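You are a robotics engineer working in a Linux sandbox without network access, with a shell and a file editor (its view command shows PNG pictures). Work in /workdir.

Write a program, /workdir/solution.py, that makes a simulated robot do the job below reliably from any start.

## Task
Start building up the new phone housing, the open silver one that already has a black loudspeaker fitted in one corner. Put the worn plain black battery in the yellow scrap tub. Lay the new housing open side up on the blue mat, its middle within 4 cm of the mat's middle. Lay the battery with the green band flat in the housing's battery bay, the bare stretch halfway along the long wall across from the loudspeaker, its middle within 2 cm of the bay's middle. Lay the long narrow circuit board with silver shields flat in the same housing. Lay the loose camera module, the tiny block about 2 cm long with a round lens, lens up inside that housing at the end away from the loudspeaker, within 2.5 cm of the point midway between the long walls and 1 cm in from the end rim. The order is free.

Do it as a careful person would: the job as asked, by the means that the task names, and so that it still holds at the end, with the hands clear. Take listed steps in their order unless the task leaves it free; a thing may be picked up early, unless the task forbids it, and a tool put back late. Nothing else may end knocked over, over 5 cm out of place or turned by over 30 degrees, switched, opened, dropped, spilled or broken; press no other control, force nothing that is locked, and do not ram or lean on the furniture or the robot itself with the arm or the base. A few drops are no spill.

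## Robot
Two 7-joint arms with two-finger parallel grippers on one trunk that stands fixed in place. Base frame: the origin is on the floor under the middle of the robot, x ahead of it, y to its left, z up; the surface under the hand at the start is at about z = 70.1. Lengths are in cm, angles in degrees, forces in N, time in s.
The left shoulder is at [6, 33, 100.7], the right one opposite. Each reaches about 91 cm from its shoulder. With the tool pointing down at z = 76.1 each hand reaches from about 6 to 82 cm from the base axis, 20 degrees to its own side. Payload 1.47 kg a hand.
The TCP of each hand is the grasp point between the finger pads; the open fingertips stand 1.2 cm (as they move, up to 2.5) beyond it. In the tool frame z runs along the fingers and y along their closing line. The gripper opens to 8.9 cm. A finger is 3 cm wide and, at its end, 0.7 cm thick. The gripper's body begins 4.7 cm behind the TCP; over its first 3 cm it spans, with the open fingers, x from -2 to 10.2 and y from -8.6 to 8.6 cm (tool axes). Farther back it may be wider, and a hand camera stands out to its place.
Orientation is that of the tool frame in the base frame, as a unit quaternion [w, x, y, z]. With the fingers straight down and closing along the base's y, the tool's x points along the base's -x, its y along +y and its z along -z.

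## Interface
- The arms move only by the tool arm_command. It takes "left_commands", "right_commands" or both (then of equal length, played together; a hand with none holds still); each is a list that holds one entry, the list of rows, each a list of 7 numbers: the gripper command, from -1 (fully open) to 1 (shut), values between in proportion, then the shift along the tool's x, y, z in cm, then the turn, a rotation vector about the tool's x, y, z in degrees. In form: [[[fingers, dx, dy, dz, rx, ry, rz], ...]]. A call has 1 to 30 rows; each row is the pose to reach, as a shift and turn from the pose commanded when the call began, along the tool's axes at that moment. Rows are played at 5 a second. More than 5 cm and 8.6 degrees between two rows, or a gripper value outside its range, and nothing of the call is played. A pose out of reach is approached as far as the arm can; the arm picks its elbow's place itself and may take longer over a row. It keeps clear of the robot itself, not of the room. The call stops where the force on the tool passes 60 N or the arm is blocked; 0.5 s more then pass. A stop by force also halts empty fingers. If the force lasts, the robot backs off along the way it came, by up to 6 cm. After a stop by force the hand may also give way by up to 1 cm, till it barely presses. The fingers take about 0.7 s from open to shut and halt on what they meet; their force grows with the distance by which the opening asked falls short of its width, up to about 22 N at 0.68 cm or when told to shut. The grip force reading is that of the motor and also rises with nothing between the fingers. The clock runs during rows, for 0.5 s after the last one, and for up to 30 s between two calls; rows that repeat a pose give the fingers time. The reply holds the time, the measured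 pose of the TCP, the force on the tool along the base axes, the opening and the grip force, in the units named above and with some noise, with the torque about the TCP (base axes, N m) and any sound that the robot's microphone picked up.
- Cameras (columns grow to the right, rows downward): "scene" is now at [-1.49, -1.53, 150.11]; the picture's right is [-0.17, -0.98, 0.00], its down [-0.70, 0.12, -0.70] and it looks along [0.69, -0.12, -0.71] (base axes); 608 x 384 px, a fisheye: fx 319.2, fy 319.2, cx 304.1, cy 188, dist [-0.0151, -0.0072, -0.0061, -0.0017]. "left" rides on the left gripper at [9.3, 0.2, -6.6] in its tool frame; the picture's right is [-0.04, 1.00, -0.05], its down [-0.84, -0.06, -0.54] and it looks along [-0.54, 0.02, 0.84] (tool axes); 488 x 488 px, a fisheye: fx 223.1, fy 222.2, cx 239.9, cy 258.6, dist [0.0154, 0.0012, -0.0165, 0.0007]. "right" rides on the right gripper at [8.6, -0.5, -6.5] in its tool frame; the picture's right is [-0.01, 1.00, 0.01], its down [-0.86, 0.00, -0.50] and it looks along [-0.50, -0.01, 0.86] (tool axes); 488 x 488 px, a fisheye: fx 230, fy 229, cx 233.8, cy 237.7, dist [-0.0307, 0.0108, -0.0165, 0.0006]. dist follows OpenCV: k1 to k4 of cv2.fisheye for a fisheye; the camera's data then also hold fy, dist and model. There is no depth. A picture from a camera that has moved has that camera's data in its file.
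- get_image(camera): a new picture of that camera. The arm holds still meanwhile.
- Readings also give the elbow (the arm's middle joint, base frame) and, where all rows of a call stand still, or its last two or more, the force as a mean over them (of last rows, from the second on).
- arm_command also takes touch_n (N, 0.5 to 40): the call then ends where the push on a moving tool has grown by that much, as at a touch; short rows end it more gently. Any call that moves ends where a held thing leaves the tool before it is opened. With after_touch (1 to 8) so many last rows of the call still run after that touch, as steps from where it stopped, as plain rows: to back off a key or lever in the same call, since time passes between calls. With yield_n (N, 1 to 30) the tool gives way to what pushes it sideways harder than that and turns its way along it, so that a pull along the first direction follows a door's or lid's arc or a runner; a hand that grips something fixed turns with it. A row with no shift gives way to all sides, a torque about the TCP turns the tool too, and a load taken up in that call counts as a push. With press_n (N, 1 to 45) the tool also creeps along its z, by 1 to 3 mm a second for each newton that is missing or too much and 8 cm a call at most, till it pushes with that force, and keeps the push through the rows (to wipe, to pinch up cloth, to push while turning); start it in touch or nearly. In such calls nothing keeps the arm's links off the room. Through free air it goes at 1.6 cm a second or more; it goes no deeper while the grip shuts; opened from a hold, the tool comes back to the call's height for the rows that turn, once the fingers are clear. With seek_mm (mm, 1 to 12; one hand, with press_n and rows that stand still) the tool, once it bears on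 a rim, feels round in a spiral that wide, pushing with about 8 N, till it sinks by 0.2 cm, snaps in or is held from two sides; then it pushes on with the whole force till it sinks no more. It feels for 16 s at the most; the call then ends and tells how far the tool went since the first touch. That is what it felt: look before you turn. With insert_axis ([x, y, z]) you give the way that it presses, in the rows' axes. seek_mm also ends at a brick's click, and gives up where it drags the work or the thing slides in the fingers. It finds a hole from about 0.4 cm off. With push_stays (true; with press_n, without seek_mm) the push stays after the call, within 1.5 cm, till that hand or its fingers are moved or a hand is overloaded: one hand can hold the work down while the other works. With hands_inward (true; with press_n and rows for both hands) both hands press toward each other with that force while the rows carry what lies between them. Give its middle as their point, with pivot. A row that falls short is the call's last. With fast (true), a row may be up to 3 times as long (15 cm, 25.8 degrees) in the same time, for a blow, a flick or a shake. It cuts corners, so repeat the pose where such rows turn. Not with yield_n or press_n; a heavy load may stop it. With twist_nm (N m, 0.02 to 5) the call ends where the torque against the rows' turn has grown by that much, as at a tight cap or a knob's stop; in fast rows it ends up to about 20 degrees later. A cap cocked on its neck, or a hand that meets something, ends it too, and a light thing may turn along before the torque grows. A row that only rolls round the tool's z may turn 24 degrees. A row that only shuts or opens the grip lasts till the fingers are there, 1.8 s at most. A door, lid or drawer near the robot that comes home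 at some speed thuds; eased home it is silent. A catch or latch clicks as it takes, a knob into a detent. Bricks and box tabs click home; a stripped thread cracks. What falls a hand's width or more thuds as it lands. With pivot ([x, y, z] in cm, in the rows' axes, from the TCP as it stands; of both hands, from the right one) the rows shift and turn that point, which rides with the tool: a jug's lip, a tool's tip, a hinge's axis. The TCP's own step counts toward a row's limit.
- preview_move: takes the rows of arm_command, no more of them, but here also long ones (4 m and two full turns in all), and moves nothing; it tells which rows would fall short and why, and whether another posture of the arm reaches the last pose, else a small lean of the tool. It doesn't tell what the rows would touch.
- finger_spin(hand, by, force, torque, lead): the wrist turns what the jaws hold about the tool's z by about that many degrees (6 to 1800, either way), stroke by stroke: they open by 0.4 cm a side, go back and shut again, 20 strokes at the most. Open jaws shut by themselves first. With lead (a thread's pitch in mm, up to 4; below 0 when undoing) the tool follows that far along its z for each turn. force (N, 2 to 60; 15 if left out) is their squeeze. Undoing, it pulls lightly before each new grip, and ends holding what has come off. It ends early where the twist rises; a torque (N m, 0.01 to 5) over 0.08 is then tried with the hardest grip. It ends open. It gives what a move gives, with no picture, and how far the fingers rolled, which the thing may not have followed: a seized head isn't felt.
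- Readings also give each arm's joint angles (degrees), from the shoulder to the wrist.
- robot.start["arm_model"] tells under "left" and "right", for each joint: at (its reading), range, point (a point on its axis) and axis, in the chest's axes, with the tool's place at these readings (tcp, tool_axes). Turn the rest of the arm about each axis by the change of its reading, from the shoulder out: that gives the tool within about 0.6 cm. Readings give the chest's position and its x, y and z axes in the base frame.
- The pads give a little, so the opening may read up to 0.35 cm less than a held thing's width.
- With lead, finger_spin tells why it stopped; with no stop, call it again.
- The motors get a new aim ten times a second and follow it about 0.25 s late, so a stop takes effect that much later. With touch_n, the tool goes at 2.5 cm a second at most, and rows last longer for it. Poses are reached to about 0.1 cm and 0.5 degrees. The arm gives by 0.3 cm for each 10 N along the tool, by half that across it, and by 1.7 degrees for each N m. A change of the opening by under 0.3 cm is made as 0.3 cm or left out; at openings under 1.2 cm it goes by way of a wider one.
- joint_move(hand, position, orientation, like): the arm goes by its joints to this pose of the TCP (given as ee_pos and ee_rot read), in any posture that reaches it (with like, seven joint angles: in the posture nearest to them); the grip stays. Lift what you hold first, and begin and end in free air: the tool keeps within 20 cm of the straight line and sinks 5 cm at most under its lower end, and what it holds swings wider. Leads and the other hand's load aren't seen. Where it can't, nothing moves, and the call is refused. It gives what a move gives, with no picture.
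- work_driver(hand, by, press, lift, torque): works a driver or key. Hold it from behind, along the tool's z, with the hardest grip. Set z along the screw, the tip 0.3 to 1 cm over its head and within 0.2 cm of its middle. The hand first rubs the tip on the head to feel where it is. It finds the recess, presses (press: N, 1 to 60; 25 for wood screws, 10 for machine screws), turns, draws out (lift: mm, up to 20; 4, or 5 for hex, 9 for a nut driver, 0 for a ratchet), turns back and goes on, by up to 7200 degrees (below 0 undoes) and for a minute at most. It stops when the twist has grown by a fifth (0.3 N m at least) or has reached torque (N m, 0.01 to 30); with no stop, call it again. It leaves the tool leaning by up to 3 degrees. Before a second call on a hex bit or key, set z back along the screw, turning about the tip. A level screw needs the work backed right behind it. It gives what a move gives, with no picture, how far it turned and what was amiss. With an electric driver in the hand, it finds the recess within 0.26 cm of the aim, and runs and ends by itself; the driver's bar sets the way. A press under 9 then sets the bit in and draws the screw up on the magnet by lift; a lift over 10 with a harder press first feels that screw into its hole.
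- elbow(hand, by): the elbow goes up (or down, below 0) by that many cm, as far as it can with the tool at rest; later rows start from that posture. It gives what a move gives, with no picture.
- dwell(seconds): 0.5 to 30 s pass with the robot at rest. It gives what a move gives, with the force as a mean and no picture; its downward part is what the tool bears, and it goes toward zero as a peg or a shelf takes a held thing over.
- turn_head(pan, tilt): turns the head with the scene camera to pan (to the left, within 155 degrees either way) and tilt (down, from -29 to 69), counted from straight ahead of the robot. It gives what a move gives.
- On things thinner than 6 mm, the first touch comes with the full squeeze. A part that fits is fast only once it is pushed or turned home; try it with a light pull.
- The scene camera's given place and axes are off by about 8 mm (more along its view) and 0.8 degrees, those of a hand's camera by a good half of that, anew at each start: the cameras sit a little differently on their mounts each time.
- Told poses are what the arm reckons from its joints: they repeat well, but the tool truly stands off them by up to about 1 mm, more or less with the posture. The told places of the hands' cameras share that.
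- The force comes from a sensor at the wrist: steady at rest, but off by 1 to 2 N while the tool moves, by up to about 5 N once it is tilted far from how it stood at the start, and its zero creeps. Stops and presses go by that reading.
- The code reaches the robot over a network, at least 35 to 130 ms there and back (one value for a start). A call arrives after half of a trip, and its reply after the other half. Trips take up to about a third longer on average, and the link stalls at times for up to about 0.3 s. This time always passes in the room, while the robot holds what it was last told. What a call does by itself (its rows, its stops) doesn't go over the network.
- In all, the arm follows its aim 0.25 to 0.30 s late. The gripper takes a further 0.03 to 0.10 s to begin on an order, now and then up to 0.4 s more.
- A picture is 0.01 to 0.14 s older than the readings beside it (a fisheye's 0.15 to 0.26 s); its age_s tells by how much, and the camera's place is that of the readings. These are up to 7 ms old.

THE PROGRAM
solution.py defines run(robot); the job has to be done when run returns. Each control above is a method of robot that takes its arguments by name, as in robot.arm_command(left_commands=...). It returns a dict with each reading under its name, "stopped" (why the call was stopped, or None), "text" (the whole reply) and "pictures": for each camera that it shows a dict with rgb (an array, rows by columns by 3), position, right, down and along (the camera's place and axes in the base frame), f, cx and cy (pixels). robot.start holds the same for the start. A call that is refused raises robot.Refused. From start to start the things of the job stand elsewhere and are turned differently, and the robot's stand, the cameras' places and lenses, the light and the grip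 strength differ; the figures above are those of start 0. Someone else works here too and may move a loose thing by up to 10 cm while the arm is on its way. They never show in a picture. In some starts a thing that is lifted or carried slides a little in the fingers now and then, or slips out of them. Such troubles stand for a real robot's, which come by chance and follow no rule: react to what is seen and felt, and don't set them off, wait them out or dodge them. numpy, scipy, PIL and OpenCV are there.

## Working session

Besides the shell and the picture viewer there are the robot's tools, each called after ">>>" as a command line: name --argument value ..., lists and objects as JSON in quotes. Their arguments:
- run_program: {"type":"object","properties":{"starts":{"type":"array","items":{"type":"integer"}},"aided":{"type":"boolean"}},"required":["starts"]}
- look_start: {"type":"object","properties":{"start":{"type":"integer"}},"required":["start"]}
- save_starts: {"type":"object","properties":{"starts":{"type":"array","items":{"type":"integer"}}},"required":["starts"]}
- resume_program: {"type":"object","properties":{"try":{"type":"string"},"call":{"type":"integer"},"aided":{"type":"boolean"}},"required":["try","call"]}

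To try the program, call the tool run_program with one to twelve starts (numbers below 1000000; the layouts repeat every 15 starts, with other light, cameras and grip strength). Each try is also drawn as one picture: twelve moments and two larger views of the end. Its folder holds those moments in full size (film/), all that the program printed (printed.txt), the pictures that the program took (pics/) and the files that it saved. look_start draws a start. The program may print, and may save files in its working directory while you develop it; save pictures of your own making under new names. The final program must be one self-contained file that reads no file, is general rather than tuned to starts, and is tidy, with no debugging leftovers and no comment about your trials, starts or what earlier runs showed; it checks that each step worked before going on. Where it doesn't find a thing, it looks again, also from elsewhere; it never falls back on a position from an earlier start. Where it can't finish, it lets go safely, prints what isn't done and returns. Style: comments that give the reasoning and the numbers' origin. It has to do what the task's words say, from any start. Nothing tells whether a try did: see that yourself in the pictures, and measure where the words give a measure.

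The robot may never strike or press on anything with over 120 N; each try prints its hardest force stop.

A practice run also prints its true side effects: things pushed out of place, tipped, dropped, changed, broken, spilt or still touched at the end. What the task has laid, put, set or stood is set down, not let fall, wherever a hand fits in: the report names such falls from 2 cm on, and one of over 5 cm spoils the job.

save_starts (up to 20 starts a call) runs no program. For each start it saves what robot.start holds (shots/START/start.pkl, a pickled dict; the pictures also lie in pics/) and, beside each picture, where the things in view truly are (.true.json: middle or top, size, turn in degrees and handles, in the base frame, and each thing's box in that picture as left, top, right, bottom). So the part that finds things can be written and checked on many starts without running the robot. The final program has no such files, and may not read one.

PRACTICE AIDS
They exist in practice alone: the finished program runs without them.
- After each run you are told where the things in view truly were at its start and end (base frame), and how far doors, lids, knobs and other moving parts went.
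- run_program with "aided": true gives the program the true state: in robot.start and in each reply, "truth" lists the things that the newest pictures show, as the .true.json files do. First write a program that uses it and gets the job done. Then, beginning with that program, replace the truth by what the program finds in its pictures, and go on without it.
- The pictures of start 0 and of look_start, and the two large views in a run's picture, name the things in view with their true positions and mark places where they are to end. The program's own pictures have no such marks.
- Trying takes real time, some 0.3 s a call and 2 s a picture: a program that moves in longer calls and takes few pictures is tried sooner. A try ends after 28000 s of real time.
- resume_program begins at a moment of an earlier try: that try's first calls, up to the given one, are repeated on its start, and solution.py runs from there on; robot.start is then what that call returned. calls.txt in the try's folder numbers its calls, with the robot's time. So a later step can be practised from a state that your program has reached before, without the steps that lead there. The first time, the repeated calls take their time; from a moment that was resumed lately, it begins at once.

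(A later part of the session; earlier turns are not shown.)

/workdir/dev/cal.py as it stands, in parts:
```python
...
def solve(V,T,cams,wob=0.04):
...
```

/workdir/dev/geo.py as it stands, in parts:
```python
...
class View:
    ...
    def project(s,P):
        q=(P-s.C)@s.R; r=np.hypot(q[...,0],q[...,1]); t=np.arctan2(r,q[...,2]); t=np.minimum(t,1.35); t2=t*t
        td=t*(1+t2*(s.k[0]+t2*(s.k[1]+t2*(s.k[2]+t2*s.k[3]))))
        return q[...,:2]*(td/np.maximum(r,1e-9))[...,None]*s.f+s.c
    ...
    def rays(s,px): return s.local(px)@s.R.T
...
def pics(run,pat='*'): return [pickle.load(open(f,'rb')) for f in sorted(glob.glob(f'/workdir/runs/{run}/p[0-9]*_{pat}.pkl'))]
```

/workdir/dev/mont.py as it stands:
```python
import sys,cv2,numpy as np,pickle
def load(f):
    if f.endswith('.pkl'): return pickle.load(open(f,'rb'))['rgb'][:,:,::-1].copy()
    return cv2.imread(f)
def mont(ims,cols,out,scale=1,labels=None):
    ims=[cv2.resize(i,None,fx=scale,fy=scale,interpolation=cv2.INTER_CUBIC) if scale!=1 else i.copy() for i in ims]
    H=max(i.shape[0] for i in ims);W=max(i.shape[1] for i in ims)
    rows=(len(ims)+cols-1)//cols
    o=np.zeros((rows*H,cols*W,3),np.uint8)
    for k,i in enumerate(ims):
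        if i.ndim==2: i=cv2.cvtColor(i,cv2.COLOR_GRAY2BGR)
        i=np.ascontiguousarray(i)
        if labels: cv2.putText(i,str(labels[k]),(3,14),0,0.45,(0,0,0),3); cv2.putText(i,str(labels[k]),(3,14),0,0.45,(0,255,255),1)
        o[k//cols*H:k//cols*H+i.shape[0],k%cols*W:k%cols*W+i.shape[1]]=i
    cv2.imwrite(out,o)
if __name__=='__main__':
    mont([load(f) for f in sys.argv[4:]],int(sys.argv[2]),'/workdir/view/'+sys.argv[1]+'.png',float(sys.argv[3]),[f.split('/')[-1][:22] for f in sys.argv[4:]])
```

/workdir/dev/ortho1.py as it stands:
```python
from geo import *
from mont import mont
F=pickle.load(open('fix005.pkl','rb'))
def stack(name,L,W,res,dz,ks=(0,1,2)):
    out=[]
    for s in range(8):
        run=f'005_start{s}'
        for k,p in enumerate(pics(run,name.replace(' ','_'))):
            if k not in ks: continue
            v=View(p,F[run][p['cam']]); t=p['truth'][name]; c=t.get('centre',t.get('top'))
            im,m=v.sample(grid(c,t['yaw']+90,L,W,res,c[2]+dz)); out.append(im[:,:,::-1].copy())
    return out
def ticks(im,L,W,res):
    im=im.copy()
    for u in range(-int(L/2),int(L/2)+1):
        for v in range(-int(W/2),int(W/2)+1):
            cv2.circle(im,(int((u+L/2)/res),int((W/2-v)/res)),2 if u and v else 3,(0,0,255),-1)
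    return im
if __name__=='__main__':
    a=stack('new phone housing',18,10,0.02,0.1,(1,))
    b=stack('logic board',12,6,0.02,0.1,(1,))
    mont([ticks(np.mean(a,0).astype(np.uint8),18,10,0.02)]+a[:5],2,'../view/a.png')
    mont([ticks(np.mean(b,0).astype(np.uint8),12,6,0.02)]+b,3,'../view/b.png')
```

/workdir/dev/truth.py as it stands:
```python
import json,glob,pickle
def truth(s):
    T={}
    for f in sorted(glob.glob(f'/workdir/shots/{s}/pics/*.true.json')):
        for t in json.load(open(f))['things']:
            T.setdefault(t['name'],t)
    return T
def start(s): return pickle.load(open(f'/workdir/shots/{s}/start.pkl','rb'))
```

View /workdir/view/a.png

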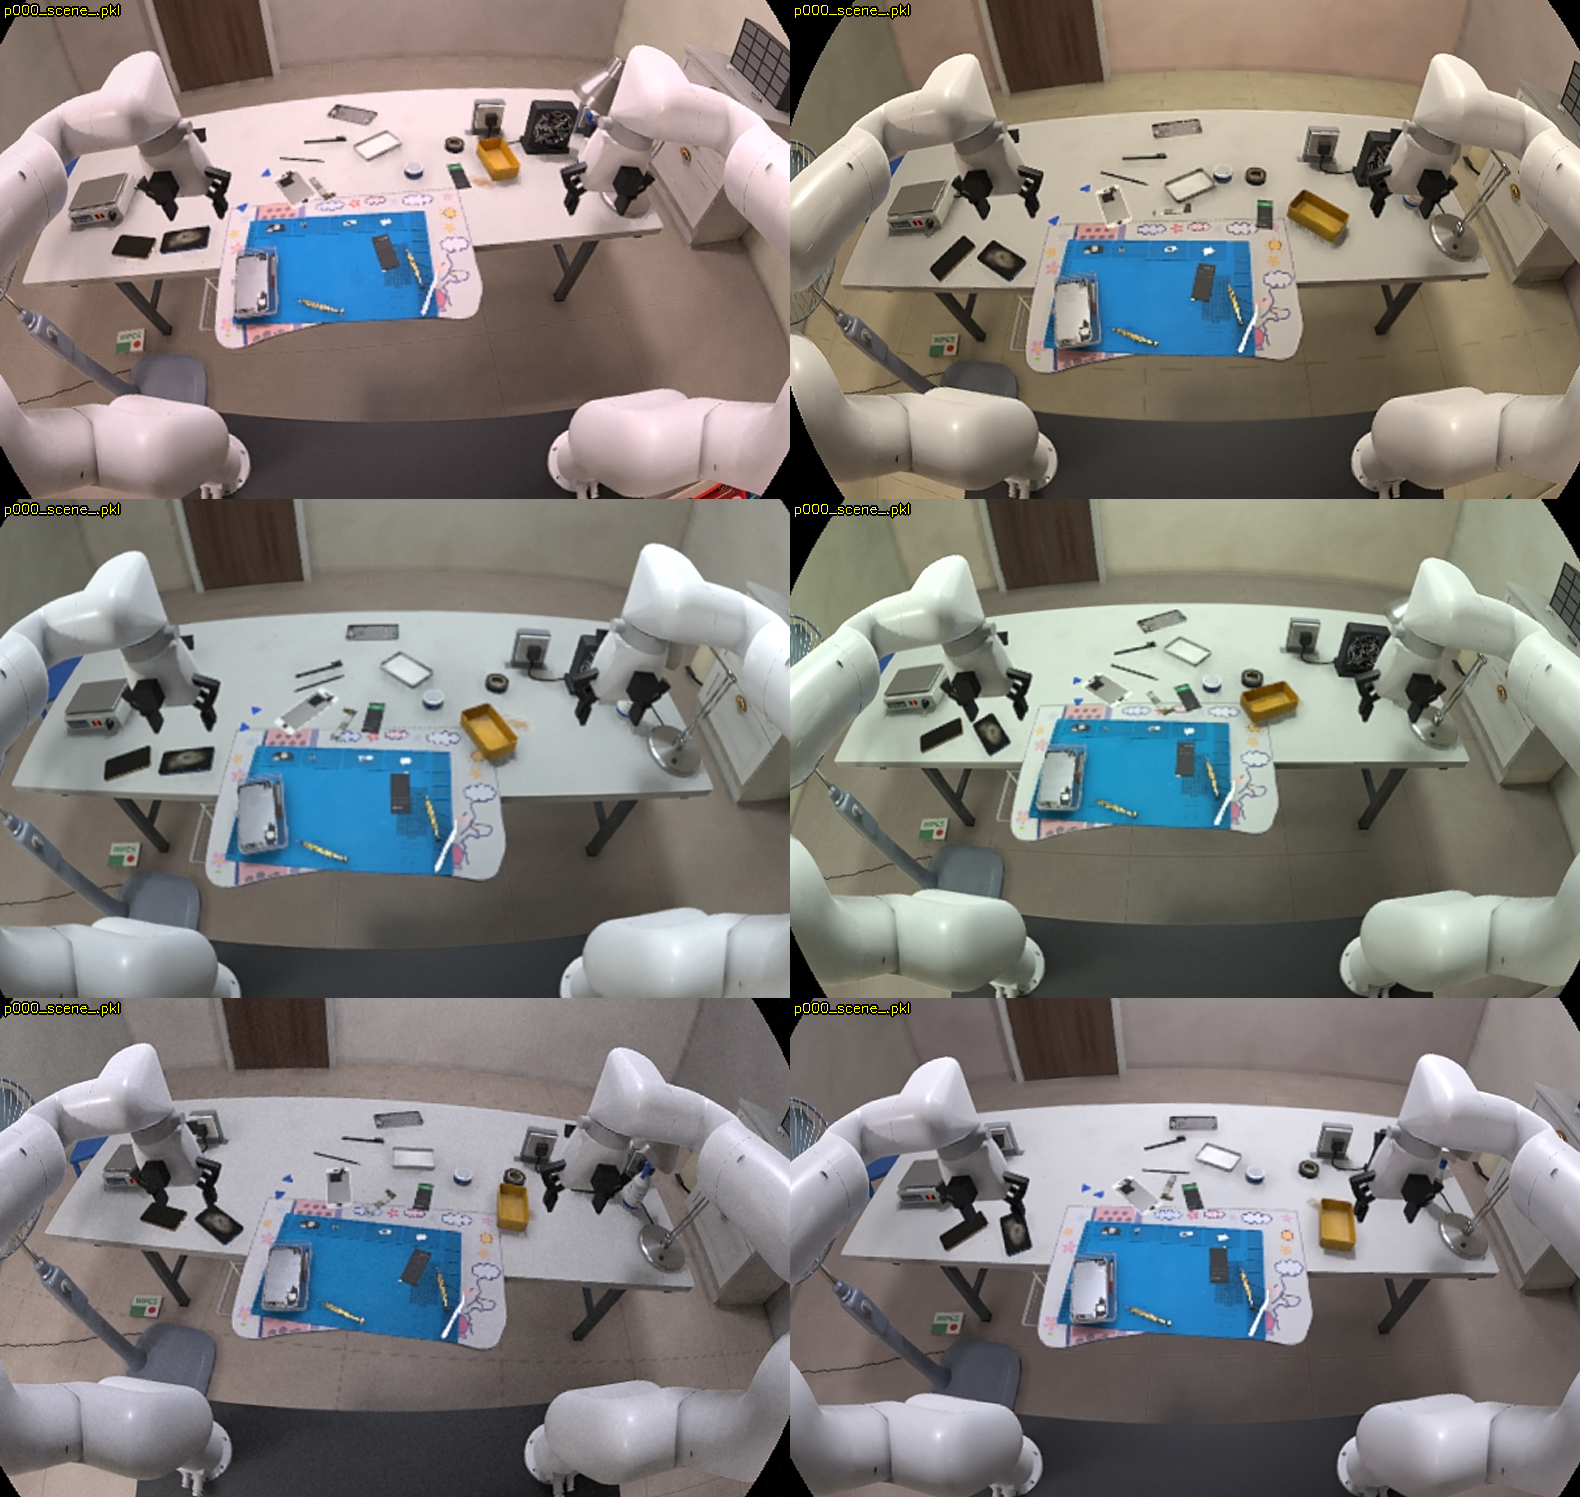

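```bash
cd /workdir && python3 dev/mont.py a 3 1.1 runs/008_start{0,8}/p00[123]*.pkl && cat runs/008_start0/log.txt | head -30; python3 - <<'E'
import sys; sys.path.insert(0,'dev')
from truth import *
for s in range(15):
    T=truth(s)
    print(s,[ (k,T[k].get('centre',T[k].get('top')),T[k]['size'],T[k]['yaw']) for k in T if 'lamp' in k or 'tub' in k])
print(list(T))
E
```

```text
new phone housing (np.float64(6.401939139838834), 'left', 0, 0, 0, array([-0.5,  0. ,  0. ]))
   fine [[-0.03, -0.08, -0.0, 0.21], [-0.03, 0.06, -0.02, 0.49], [0.08, 0.04, 0.04, 0.46]]
   touch [-0.01 -0.03  0.1 ] [0.3, -0.3, 0.9] [0.01, 0.04, 0.0] 8.87
   raised [ 0.   -0.01  0.42] [0.4, 0.0, -0.3]
   shut 7.79 21.7 [0.3, 0.3, 2.2] [ 0.02 -0.01  0.47]
   lifted 7.79 [0.3, 0.1, -0.8]
   truth [46.5, 32.7, 74.4] -79.0 tilt 1 [73.9, 74.9] in housing [0.   0.   0.35] 0.0
   fine [[-0.02, -0.08, 0.03, 0.27], [-0.09, 0.08, -0.02, 0.27], [0.02, -0.03, -0.05, 0.42]]
   truth [53.8, 14.6, 71.8] -177.0 tilt 1 [71.3, 72.3] in housing [0.   0.   0.35] 0.0
   set [ 0.06 -0.05  0.24] [0.9, 0.0, 0.0] [0.01, 0.13, 0.0] 7.79
   truth [53.8, 14.6, 70.8] -177.0 tilt 1 [70.3, 71.2] in housing [0.   0.   0.35] 0.0
   opened 8.33 [0.5, 0.2, -0.3]
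   truth [53.8, 14.6, 70.7] -177.0 tilt 0 [70.3, 71.0] in housing [0.   0.   0.35] 0.0
P 11 0 0 [ 0.05 -0.01  0.3 ]
P 0 0 0 [ 0.01 -0.    0.05]
P 4 0 0 [-0.07  0.01  0.03]
P 6.0 2.3 0 [-0.05  0.01  0.17]
P 5.55 0.8 0 [ 0.02 -0.    0.23]
P 6.3 -0.5 0 [0.01 0.02 0.22]
P 6.6 0.6 0 [-0.    0.03  0.06]
P 6.1 -2.6 0 [0.   0.07 0.05]
P 6.5 -2.6 0 [-0.01 -0.02  0.07]
P 5.5 -2.6 0 [0.04 0.02 0.06]
P 7.0 0.6 0 [0.03 0.06 0.23]
P 7.3 0.6 0 [ 0.06 -0.02  0.43]
P 7.75 0 0 [0.02 0.1  0.67]
P -2.2 -2.6 0 [0.02 0.07 0.07]
P -2.75 -2.6 0 [-0.01  0.05  0.05]
P -3.6 -2.6 0 [-0.    0.06  0.41]
P -5.5 -2.6 0 [ 0.02 -0.01  0.46]
0 [('scrap tub', [87.9, -29.2, 70.5], [7.6, 12.5], -76.0)]
1 [('scrap tub', [68.3, -29.3, 70.2], [7.8, 13.9], -40.0)]
2 [('scrap tub', [65.7, -21.5, 71.0], [7.6, 12.7], 113.0), ('yellow scrap tub', [65.7, -21.5, 72.7], [8.2, 13.3, 4.2], 113.0)]
3 [('scrap tub', [74.7, -20.2, 70.6], [7.4, 13.4], 23.0)]
4 [('scrap tub', [68.8, -34.9, 71.1], [7.4, 12.6], 79.0)]
5 [('scrap tub', [65.2, -37.7, 71.7], [8.2, 13.6], -100.0)]
6 [('scrap tub', [56.2, -38.3, 70.2], [8.2, 13.2], 60.0)]
7 []
8 [('scrap tub', [63.8, -28.8, 71.4], [7.6, 13.7], -44.0)]
9 [('scrap tub', [66.3, -18.0, 71.4], [8.3, 13.5], 158.0)]
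10 [('scrap tub', [73.7, -31.9, 71.3], [8.1, 12.4], 69.0), ('yellow scrap tub', [73.7, -31.9, 73.1], [8.7, 12.9, 4.5], 69.0)]
11 [('scrap tub', [64.0, -25.3, 71.0], [8.2, 13.6], 12.0)]
12 [('scrap tub', [58.8, -33.9, 71.6], [7.4, 13.0], 80.0), ('yellow scrap tub', [58.8, -33.9, 73.6], [8.0, 13.6, 4.8], 80.0)]
13 [('scrap tub', [59.9, -41.2, 70.3], [7.4, 14.2], 81.0)]
14 [('scrap tub', [63.4, -30.4, 70.7], [7.3, 12.6], -179.0)]
['worn phone battery', 'scrap tub', 'new phone housing', 'blue silicone mat', 'new phone battery', 'new housing battery bay', 'logic board', 'camera module', 'new housing bracket seat', 'cable bracket', 'brass screwdriver with a blue ring', 'vibration motor', 'blue ringed driver swivel cap', 'cracked loudspeaker', 'tweezer leg', 'new charging board']
```

View /workdir/view/a.png

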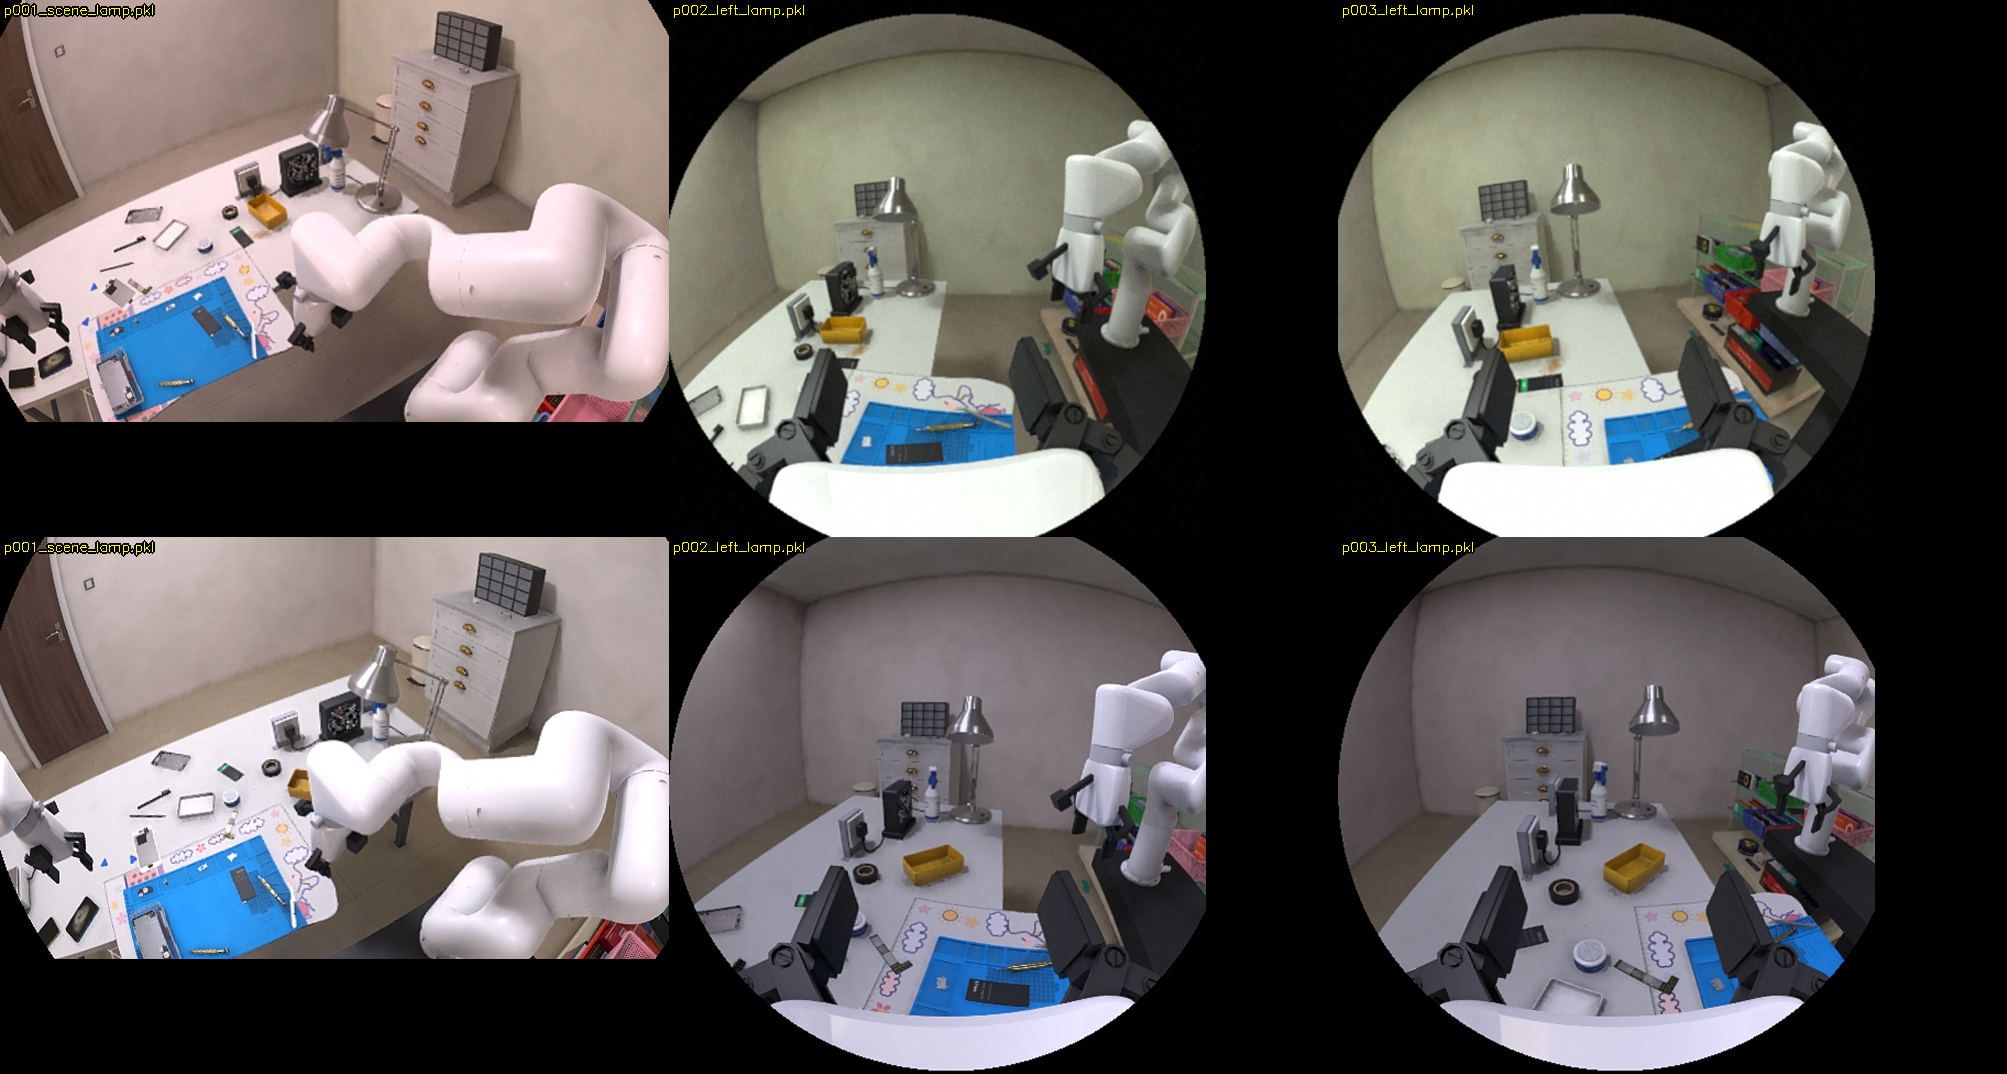

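```bash
cd /workdir/dev && python3 - <<'E'
from geo import *
def tri(V,px):
    A=np.zeros((3,3));b=np.zeros(3)
    for v,p in zip(V,px):
        d=v.rays(np.array(p)/1.1); M=np.eye(3)-np.outer(d,d); A+=M;b+=M@v.C
    P=np.linalg.solve(A,b); return P.round(1),[np.round(v.project(P)*1.1-p,1) for v,p in zip(V,px)]
for run,top,rim,ed in (('008_start0',[(333,96),(227,178),(235,165)],[(325,135),(228,212),(237,208)],[(211,208),(264,208)]),('008_start8',[(384,110),(302,160),(315,149)],[(374,151),(303,199),(316,191)],[(291,191),(342,191)])):
    ps=pics(run,'lamp');V=[View(p) for p in ps]
    print(tri(V,top),tri(V,rim)); P=tri(V,rim)[0]; d=np.linalg.norm(P-V[2].C)
    print('dia',d*np.linalg.norm(V[2].rays(np.array(ed[0])/1.1)-V[2].rays(np.array(ed[1])/1.1)), ps[0]['truth']['blue silicone mat']['centre'],ps[0]['truth']['blue silicone mat']['yaw'])
E
cd ..; grep -n -B3 -A3 leant runs/007_start*/log.txt | cut -c1-220 | head -80; python3 - <<'E'
import sys; sys.path.insert(0,'/workdir/dev')
from truth import *
import numpy as np
for s in range(15):
    T=truth(s); 
    for k in range(s+15,70,15):
        for n,t in truth(k).items(): T.setdefault(n,t)
    f=lambda n:(T[n].get('centre',T[n].get('top'))[:2],T[n]['yaw']) if n in T else None
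    print(s,'mat',f('blue silicone mat'),'H',f('new phone housing'),'nb',f('new phone battery'),'bd',f('logic board'),'cm',f('camera module'),'tub',f('scrap tub'))
E
```

```text
(array([ 74.6, -48.5, 114.7]), [array([0.8, 2.2]), array([-0.4, -1. ]), array([-0.9, -0.8])]) (array([ 74.3, -45.8, 103.6]), [array([0.9, 1.8]), array([-1.2,  1.8]), array([-0.1, -3.5])])
dia 13.977652280178042 [53.7, 14.6, 70.3] -87.0
(array([ 60.4, -48.9, 116.3]), [array([0.2, 0.4]), array([-0.2, -0.3]), array([-0. , -0.1])]) (array([ 59.6, -46.3, 105.2]), [array([1.2, 2.5]), array([-2.1, -0.4]), array([ 0.7, -1.6])])
dia 13.609935641975094 [41.4, 14.4, 71.2] -90.0
runs/007_start0/log.txt-11-   truth [88.0, -29.2, 70.9] 103.0 tilt 0 [70.7, 71.1] in housing [ 28.95 -68.58  -2.25] -178.0
runs/007_start0/log.txt-12-   opened 4.28 [0.5, 0.1, 2.2]
runs/007_start0/log.txt-13-   truth [88.0, -29.2, 79.0] 104.0 tilt 0 [78.9, 79.2] in housing [ 28.95 -68.58   5.85] -177.0
runs/007_start0/log.txt:14:   ! ['the right forearm leant on something, up to 11 N']
runs/007_start0/log.txt:15:   ! ['the right forearm leant on something, up to 10 N']
runs/007_start0/log.txt-16-new phone housing (np.float64(6.401939139838834), 'left', 0, 0, 0, array([-0.5,  0. ,  0. ]))
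runs/007_start0/log.txt-17-   fine [[0.02, -0.01, -0.01, 0.29], [-0.07, 0.04, -0.0, 0.22], [0.04, 0.02, 0.01, 0.22]]
runs/007_start0/log.txt-18-   touch [0.05 0.01 0.11] [0.6, -0.2, 0.9] [-0.03, 0.05, -0.01] 8.87
--
runs/007_start8/log.txt-5-   shut 4.21 27.9 [0.2, 0.0, 0.4] [-0.1   0.01  0.15]
runs/007_start8/log.txt-6-   lifted 4.21 [-0.3, 0.1, -0.1]
runs/007_start8/log.txt-7-   truth [44.2, 1.9, 77.7] 90.0 tilt 0 [77.5, 77.9] in housing [  4.41 -28.82   3.75] 174.0
runs/007_start8/log.txt:8:   ! ['the right forearm leant on something, up to 15 N']
runs/007_start8/log.txt:9:   ! ['the right forearm leant on something, up to 7 N']
runs/007_start8/log.txt:10:   ! ['the right forearm leant on something, up to 4 N']
runs/007_start8/log.txt-11-   fine [[0.06, 0.19, -0.01, 0.23], [0.03, -0.11, -0.04, 0.23], [-0.01, -0.08, 0.02, 0.47]]
runs/007_start8/log.txt-12-   truth [63.8, -28.8, 77.6] 136.0 tilt 3 [77.2, 78.1] in housing [ 20.7  -61.4    3.65] -140.0
runs/007_start8/log.txt-13-   set [-0.02 -0.01  0.26] [-0.2, 0.2, 0.5] [-0.05, -0.08, -0.01] 4.21
0 mat ([53.7, 14.6], -87.0) H ([46.5, 32.6], -79.0) nb ([83.0, -17.5], -79.0) bd ([79.4, 20.0], 125.0) cm ([65.5, 23.1], 130.0) tub ([87.9, -29.2], -76.0)
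1 mat ([46.5, 12.0], -91.0) H ([39.5, 28.5], -78.0) nb ([70.4, -15.8], -96.0) bd ([72.3, 8.5], -174.0) cm ([58.8, 20.1], -85.0) tub ([68.3, -29.3], -40.0)
2 mat ([47.6, 11.3], -94.0) H ([43.1, 28.5], -77.0) nb ([72.3, 5.2], -99.0) bd ([70.8, 13.0], -113.0) cm ([60.1, 18.9], -75.0) tub ([65.7, -21.5], 113.0)
3 mat ([54.3, 13.9], -92.0) H ([49.2, 30.8], -86.0) nb ([78.1, 1.4], -68.0) bd ([76.4, 8.6], 122.0) cm ([66.6, 22.3], -50.0) tub ([74.7, -20.2], 23.0)
4 mat ([49.6, 4.0], -98.0) H ([45.9, 21.5], -87.0) nb ([73.9, -11.7], -103.0) bd ([72.1, 0.3], -138.0) cm ([62.8, 11.2], -82.0) tub ([68.8, -34.9], 79.0)
5 mat ([51.4, 5.5], -95.0) H ([45.5, 22.1], -83.0) nb ([76.8, -0.7], -78.0) bd ([80.6, 5.0], 74.0) cm None tub ([65.2, -37.7], -100.0)
6 mat ([46.0, 0.0], -99.0) H ([42.2, 17.6], -87.0) nb ([68.3, -13.9], -110.0) bd ([70.4, -3.2], -119.0) cm ([59.4, 5.7], -81.0) tub ([56.2, -38.3], 60.0)
7 mat ([52.2, 12.8], -89.0) H ([46.3, 28.8], -77.0) nb ([78.9, 4.2], -93.0) bd ([77.9, 15.3], 128.0) cm ([64.0, 21.0], -56.0) tub ([78.2, -28.6], 9.0)
8 mat ([41.4, 14.4], -90.0) H ([36.8, 30.1], -84.0) nb ([85.7, -7.3], -63.0) bd ([64.1, -1.9], 54.0) cm ([53.4, 22.7], 114.0) tub ([63.8, -28.8], -44.0)
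9 mat ([46.5, 18.9], -87.0) H ([40.1, 34.8], -77.0) nb ([69.9, 2.7], -87.0) bd ([71.6, 9.4], 103.0) cm ([58.2, 28.6], -51.0) tub ([66.3, -18.0], 158.0)
10 mat ([53.3, 3.6], -97.0) H ([49.8, 21.8], -89.0) nb ([76.8, -6.9], -82.0) bd ([76.2, 0.5], -133.0) cm ([66.1, 10.4], 99.0) tub ([73.7, -31.9], 69.0)
11 mat ([48.0, 11.5], -86.0) H ([40.7, 26.8], -77.0) nb ([74.9, 4.1], -61.0) bd ([73.6, -4.2], 139.0) cm ([60.0, 20.9], 105.0) tub ([64.0, -25.3], 12.0)
12 mat ([52.3, 3.2], -97.0) H ([48.1, 19.6], -88.0) nb ([66.0, -26.4], -94.0) bd ([82.3, 2.5], 97.0) cm ([65.6, 9.4], 88.0) tub ([58.8, -33.9], 80.0)
13 mat ([49.4, 7.2], -97.0) H ([45.1, 23.6], -88.0) nb ([61.5, -24.0], -84.0) bd ([74.3, 6.9], 109.0) cm ([62.3, 14.3], 98.0) tub ([59.9, -41.2], 81.0)
14 mat ([47.8, 6.5], -93.0) H ([42.3, 22.6], -84.0) nb ([70.9, -12.8], -78.0) bd ([67.4, -2.4], -176.0) cm ([60.6, 14.2], -41.0) tub ([63.4, -30.4], -179.0)
```

```bash
cd /workdir
cd dev && python3 ortho1.py
```

```text
(no output)
```

View /workdir/view/a.png

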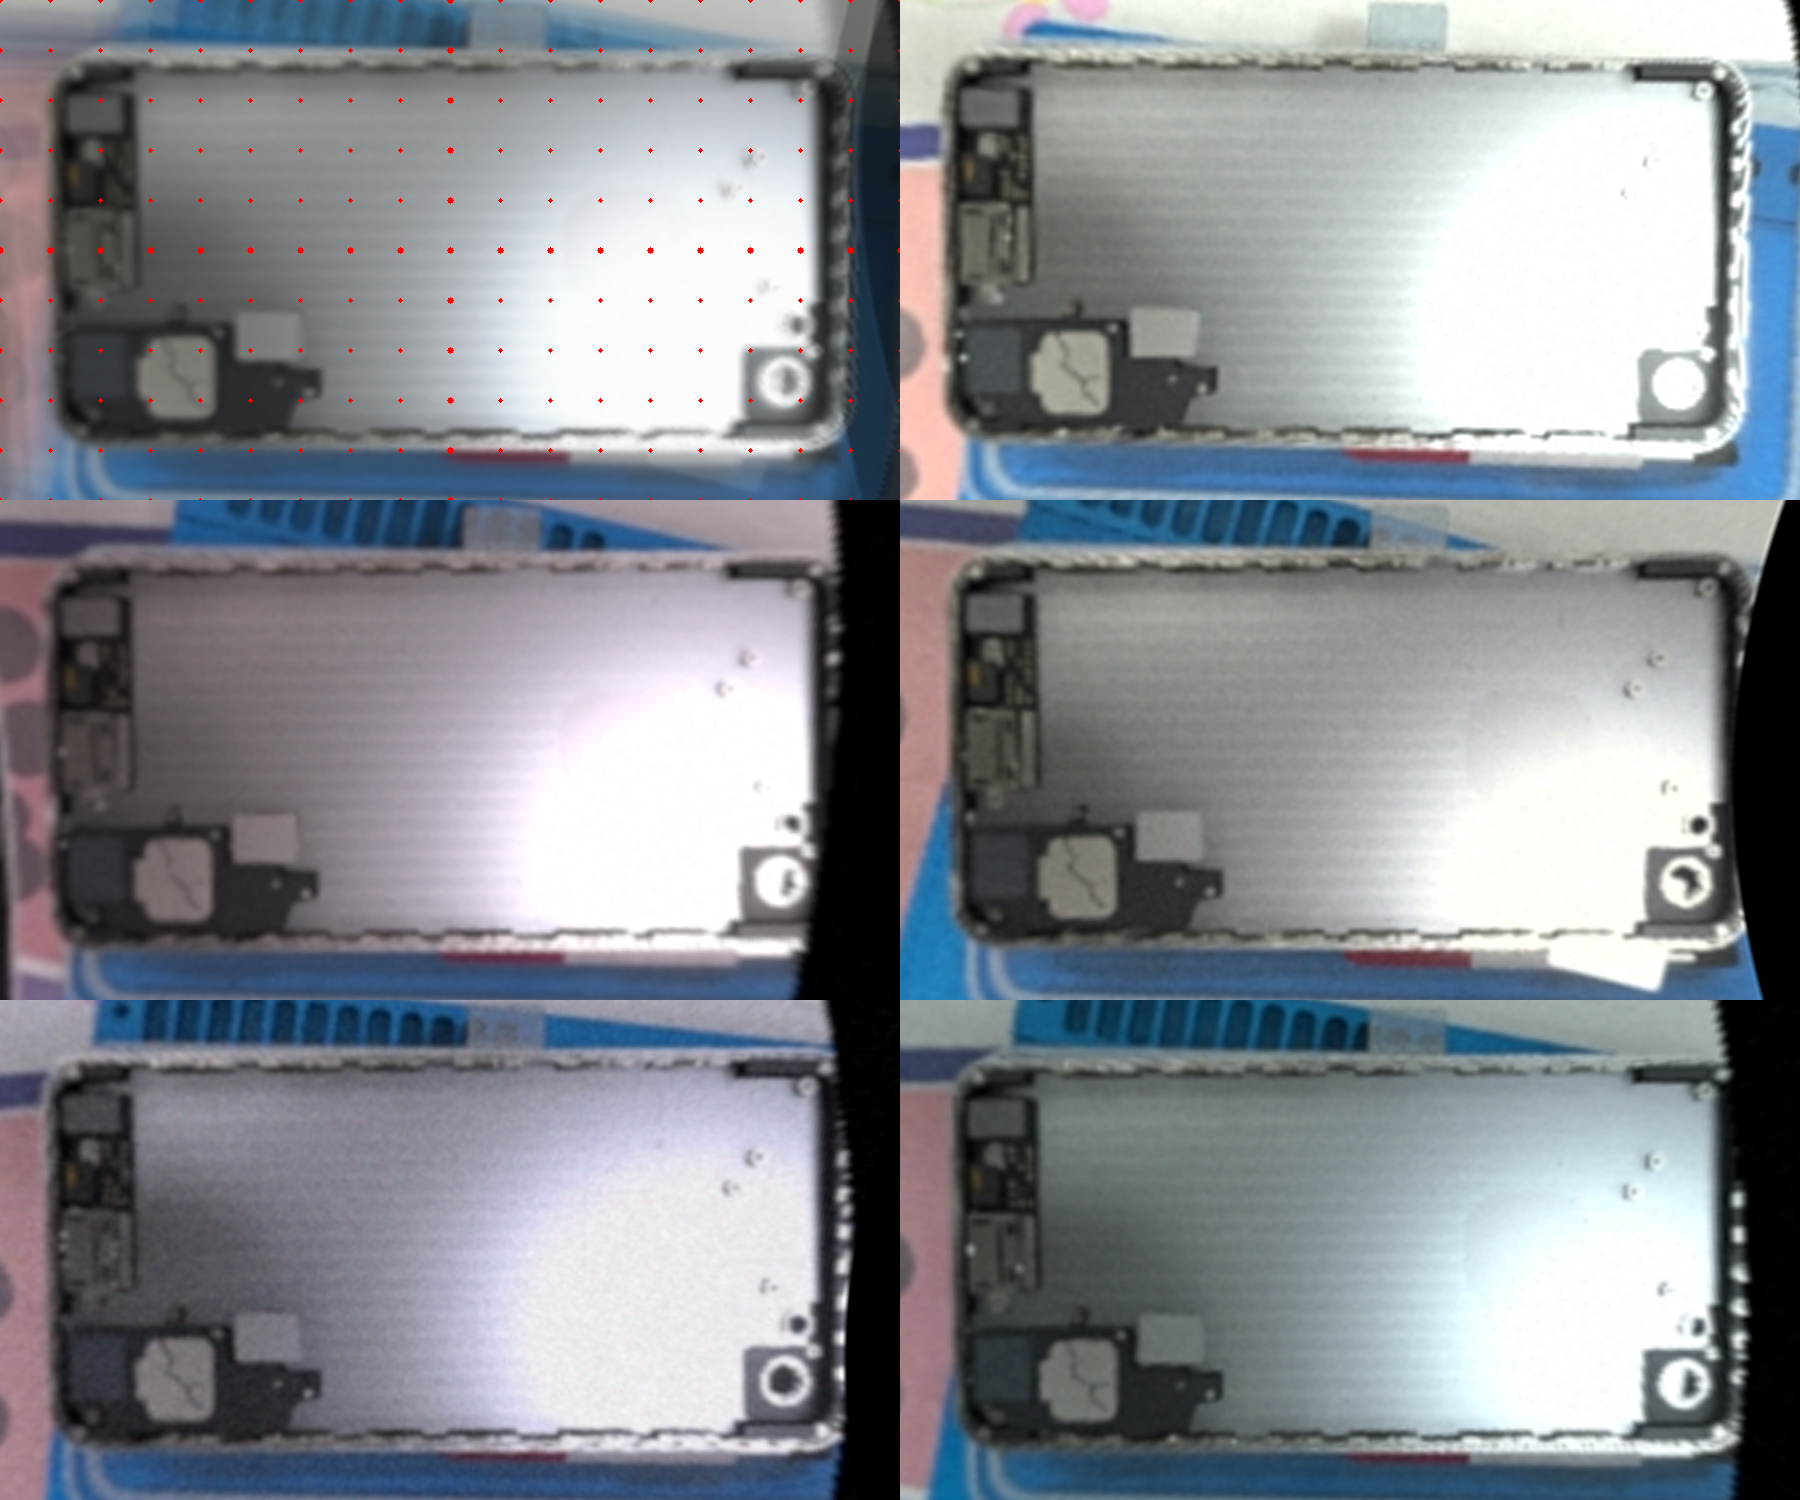

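View /workdir/view/b.png

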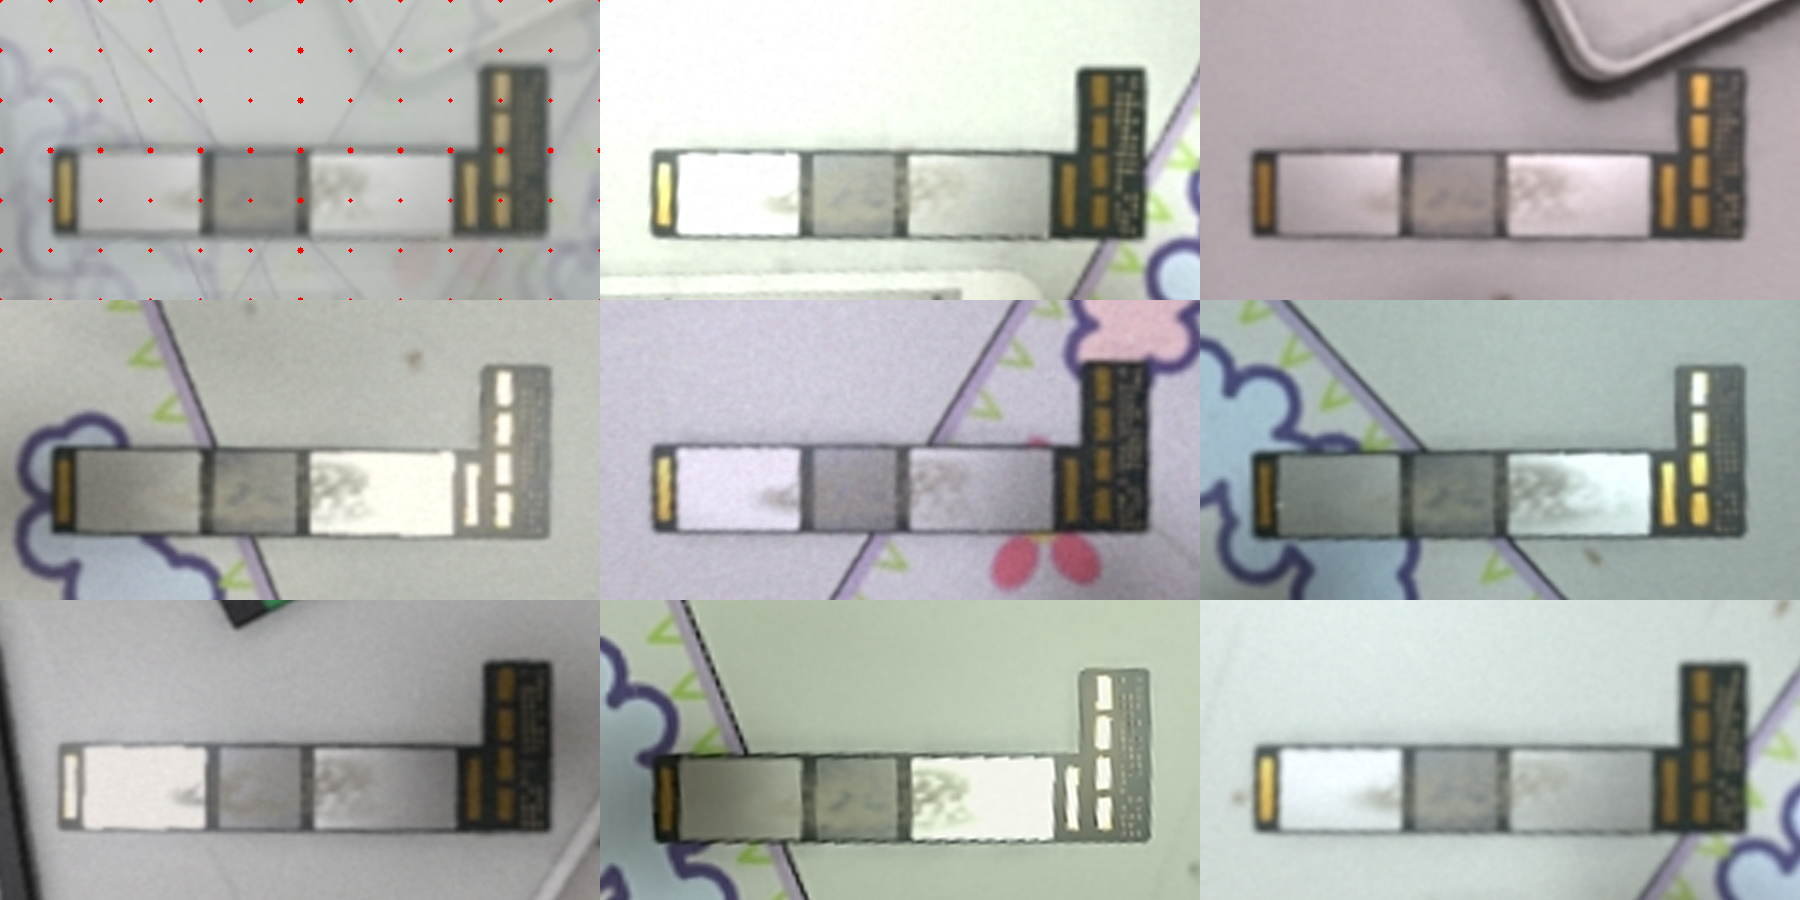

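```bash
cd /workdir/dev && python3 - <<'E'
from ortho1 import *
a=stack('camera module',4,3,0.02,0.25,(0,1,2))
mont(a,6,'../view/a.png')
b=stack('new phone battery',12,6,0.04,0.17,(1,))+stack('worn phone battery',12,6,0.04,0.17,(1,))
c=stack('scrap tub',24,16,0.08,4.0,(0,))
mont(b+c,4,'../view/b.png')
for s in range(8):
    T=pics(f'005_start{s}','scrap_tub')[-1]['truth']
    print(s,[(T[n]['size']) for n in ('camera module','new phone battery','worn phone battery','logic board','new phone housing','yellow scrap tub') if n in T])
E
```

```text
0 [[0.9, 1.9, 0.6], [4.2, 10.0, 0.3], [4.2, 10.0, 0.3], [3.5, 10.0, 0.3], [7.8, 15.8, 0.7], [8.2, 13.1, 4.8]]
1 [[0.9, 1.9, 0.5], [4.2, 10.0, 0.3], [4.2, 10.0, 0.3], [3.5, 10.0, 0.3], [7.8, 15.8, 0.7], [8.4, 14.5, 4.3]]
2 [[0.9, 1.7, 0.5], [4.2, 10.0, 0.3], [4.2, 10.0, 0.3], [3.5, 10.0, 0.3], [7.8, 15.8, 0.7], [8.2, 13.3, 4.2]]
3 [[0.9, 1.8, 0.5], [4.2, 10.0, 0.3], [4.2, 10.0, 0.3], [3.5, 10.0, 0.3], [7.8, 15.8, 0.7], [8.0, 14.0, 4.3]]
4 [[0.9, 1.9, 0.6], [4.2, 10.0, 0.3], [4.2, 10.0, 0.3], [3.5, 10.0, 0.3], [7.8, 15.8, 0.7], [7.9, 13.2, 4.3]]
5 [[0.9, 1.9, 0.5], [4.2, 10.0, 0.3], [4.2, 10.0, 0.3], [3.5, 10.0, 0.3], [7.8, 15.8, 0.7], [8.8, 14.2, 4.2]]
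6 [[0.9, 1.8, 0.5], [4.2, 10.0, 0.3], [4.2, 10.0, 0.3], [3.5, 10.0, 0.3], [7.8, 15.8, 0.7], [8.9, 13.8, 4.8]]
7 [[0.9, 1.7, 0.6], [4.2, 10.0, 0.3], [4.2, 10.0, 0.3], [3.5, 10.0, 0.3], [7.8, 15.8, 0.7], [7.9, 13.1, 4.4]]
```

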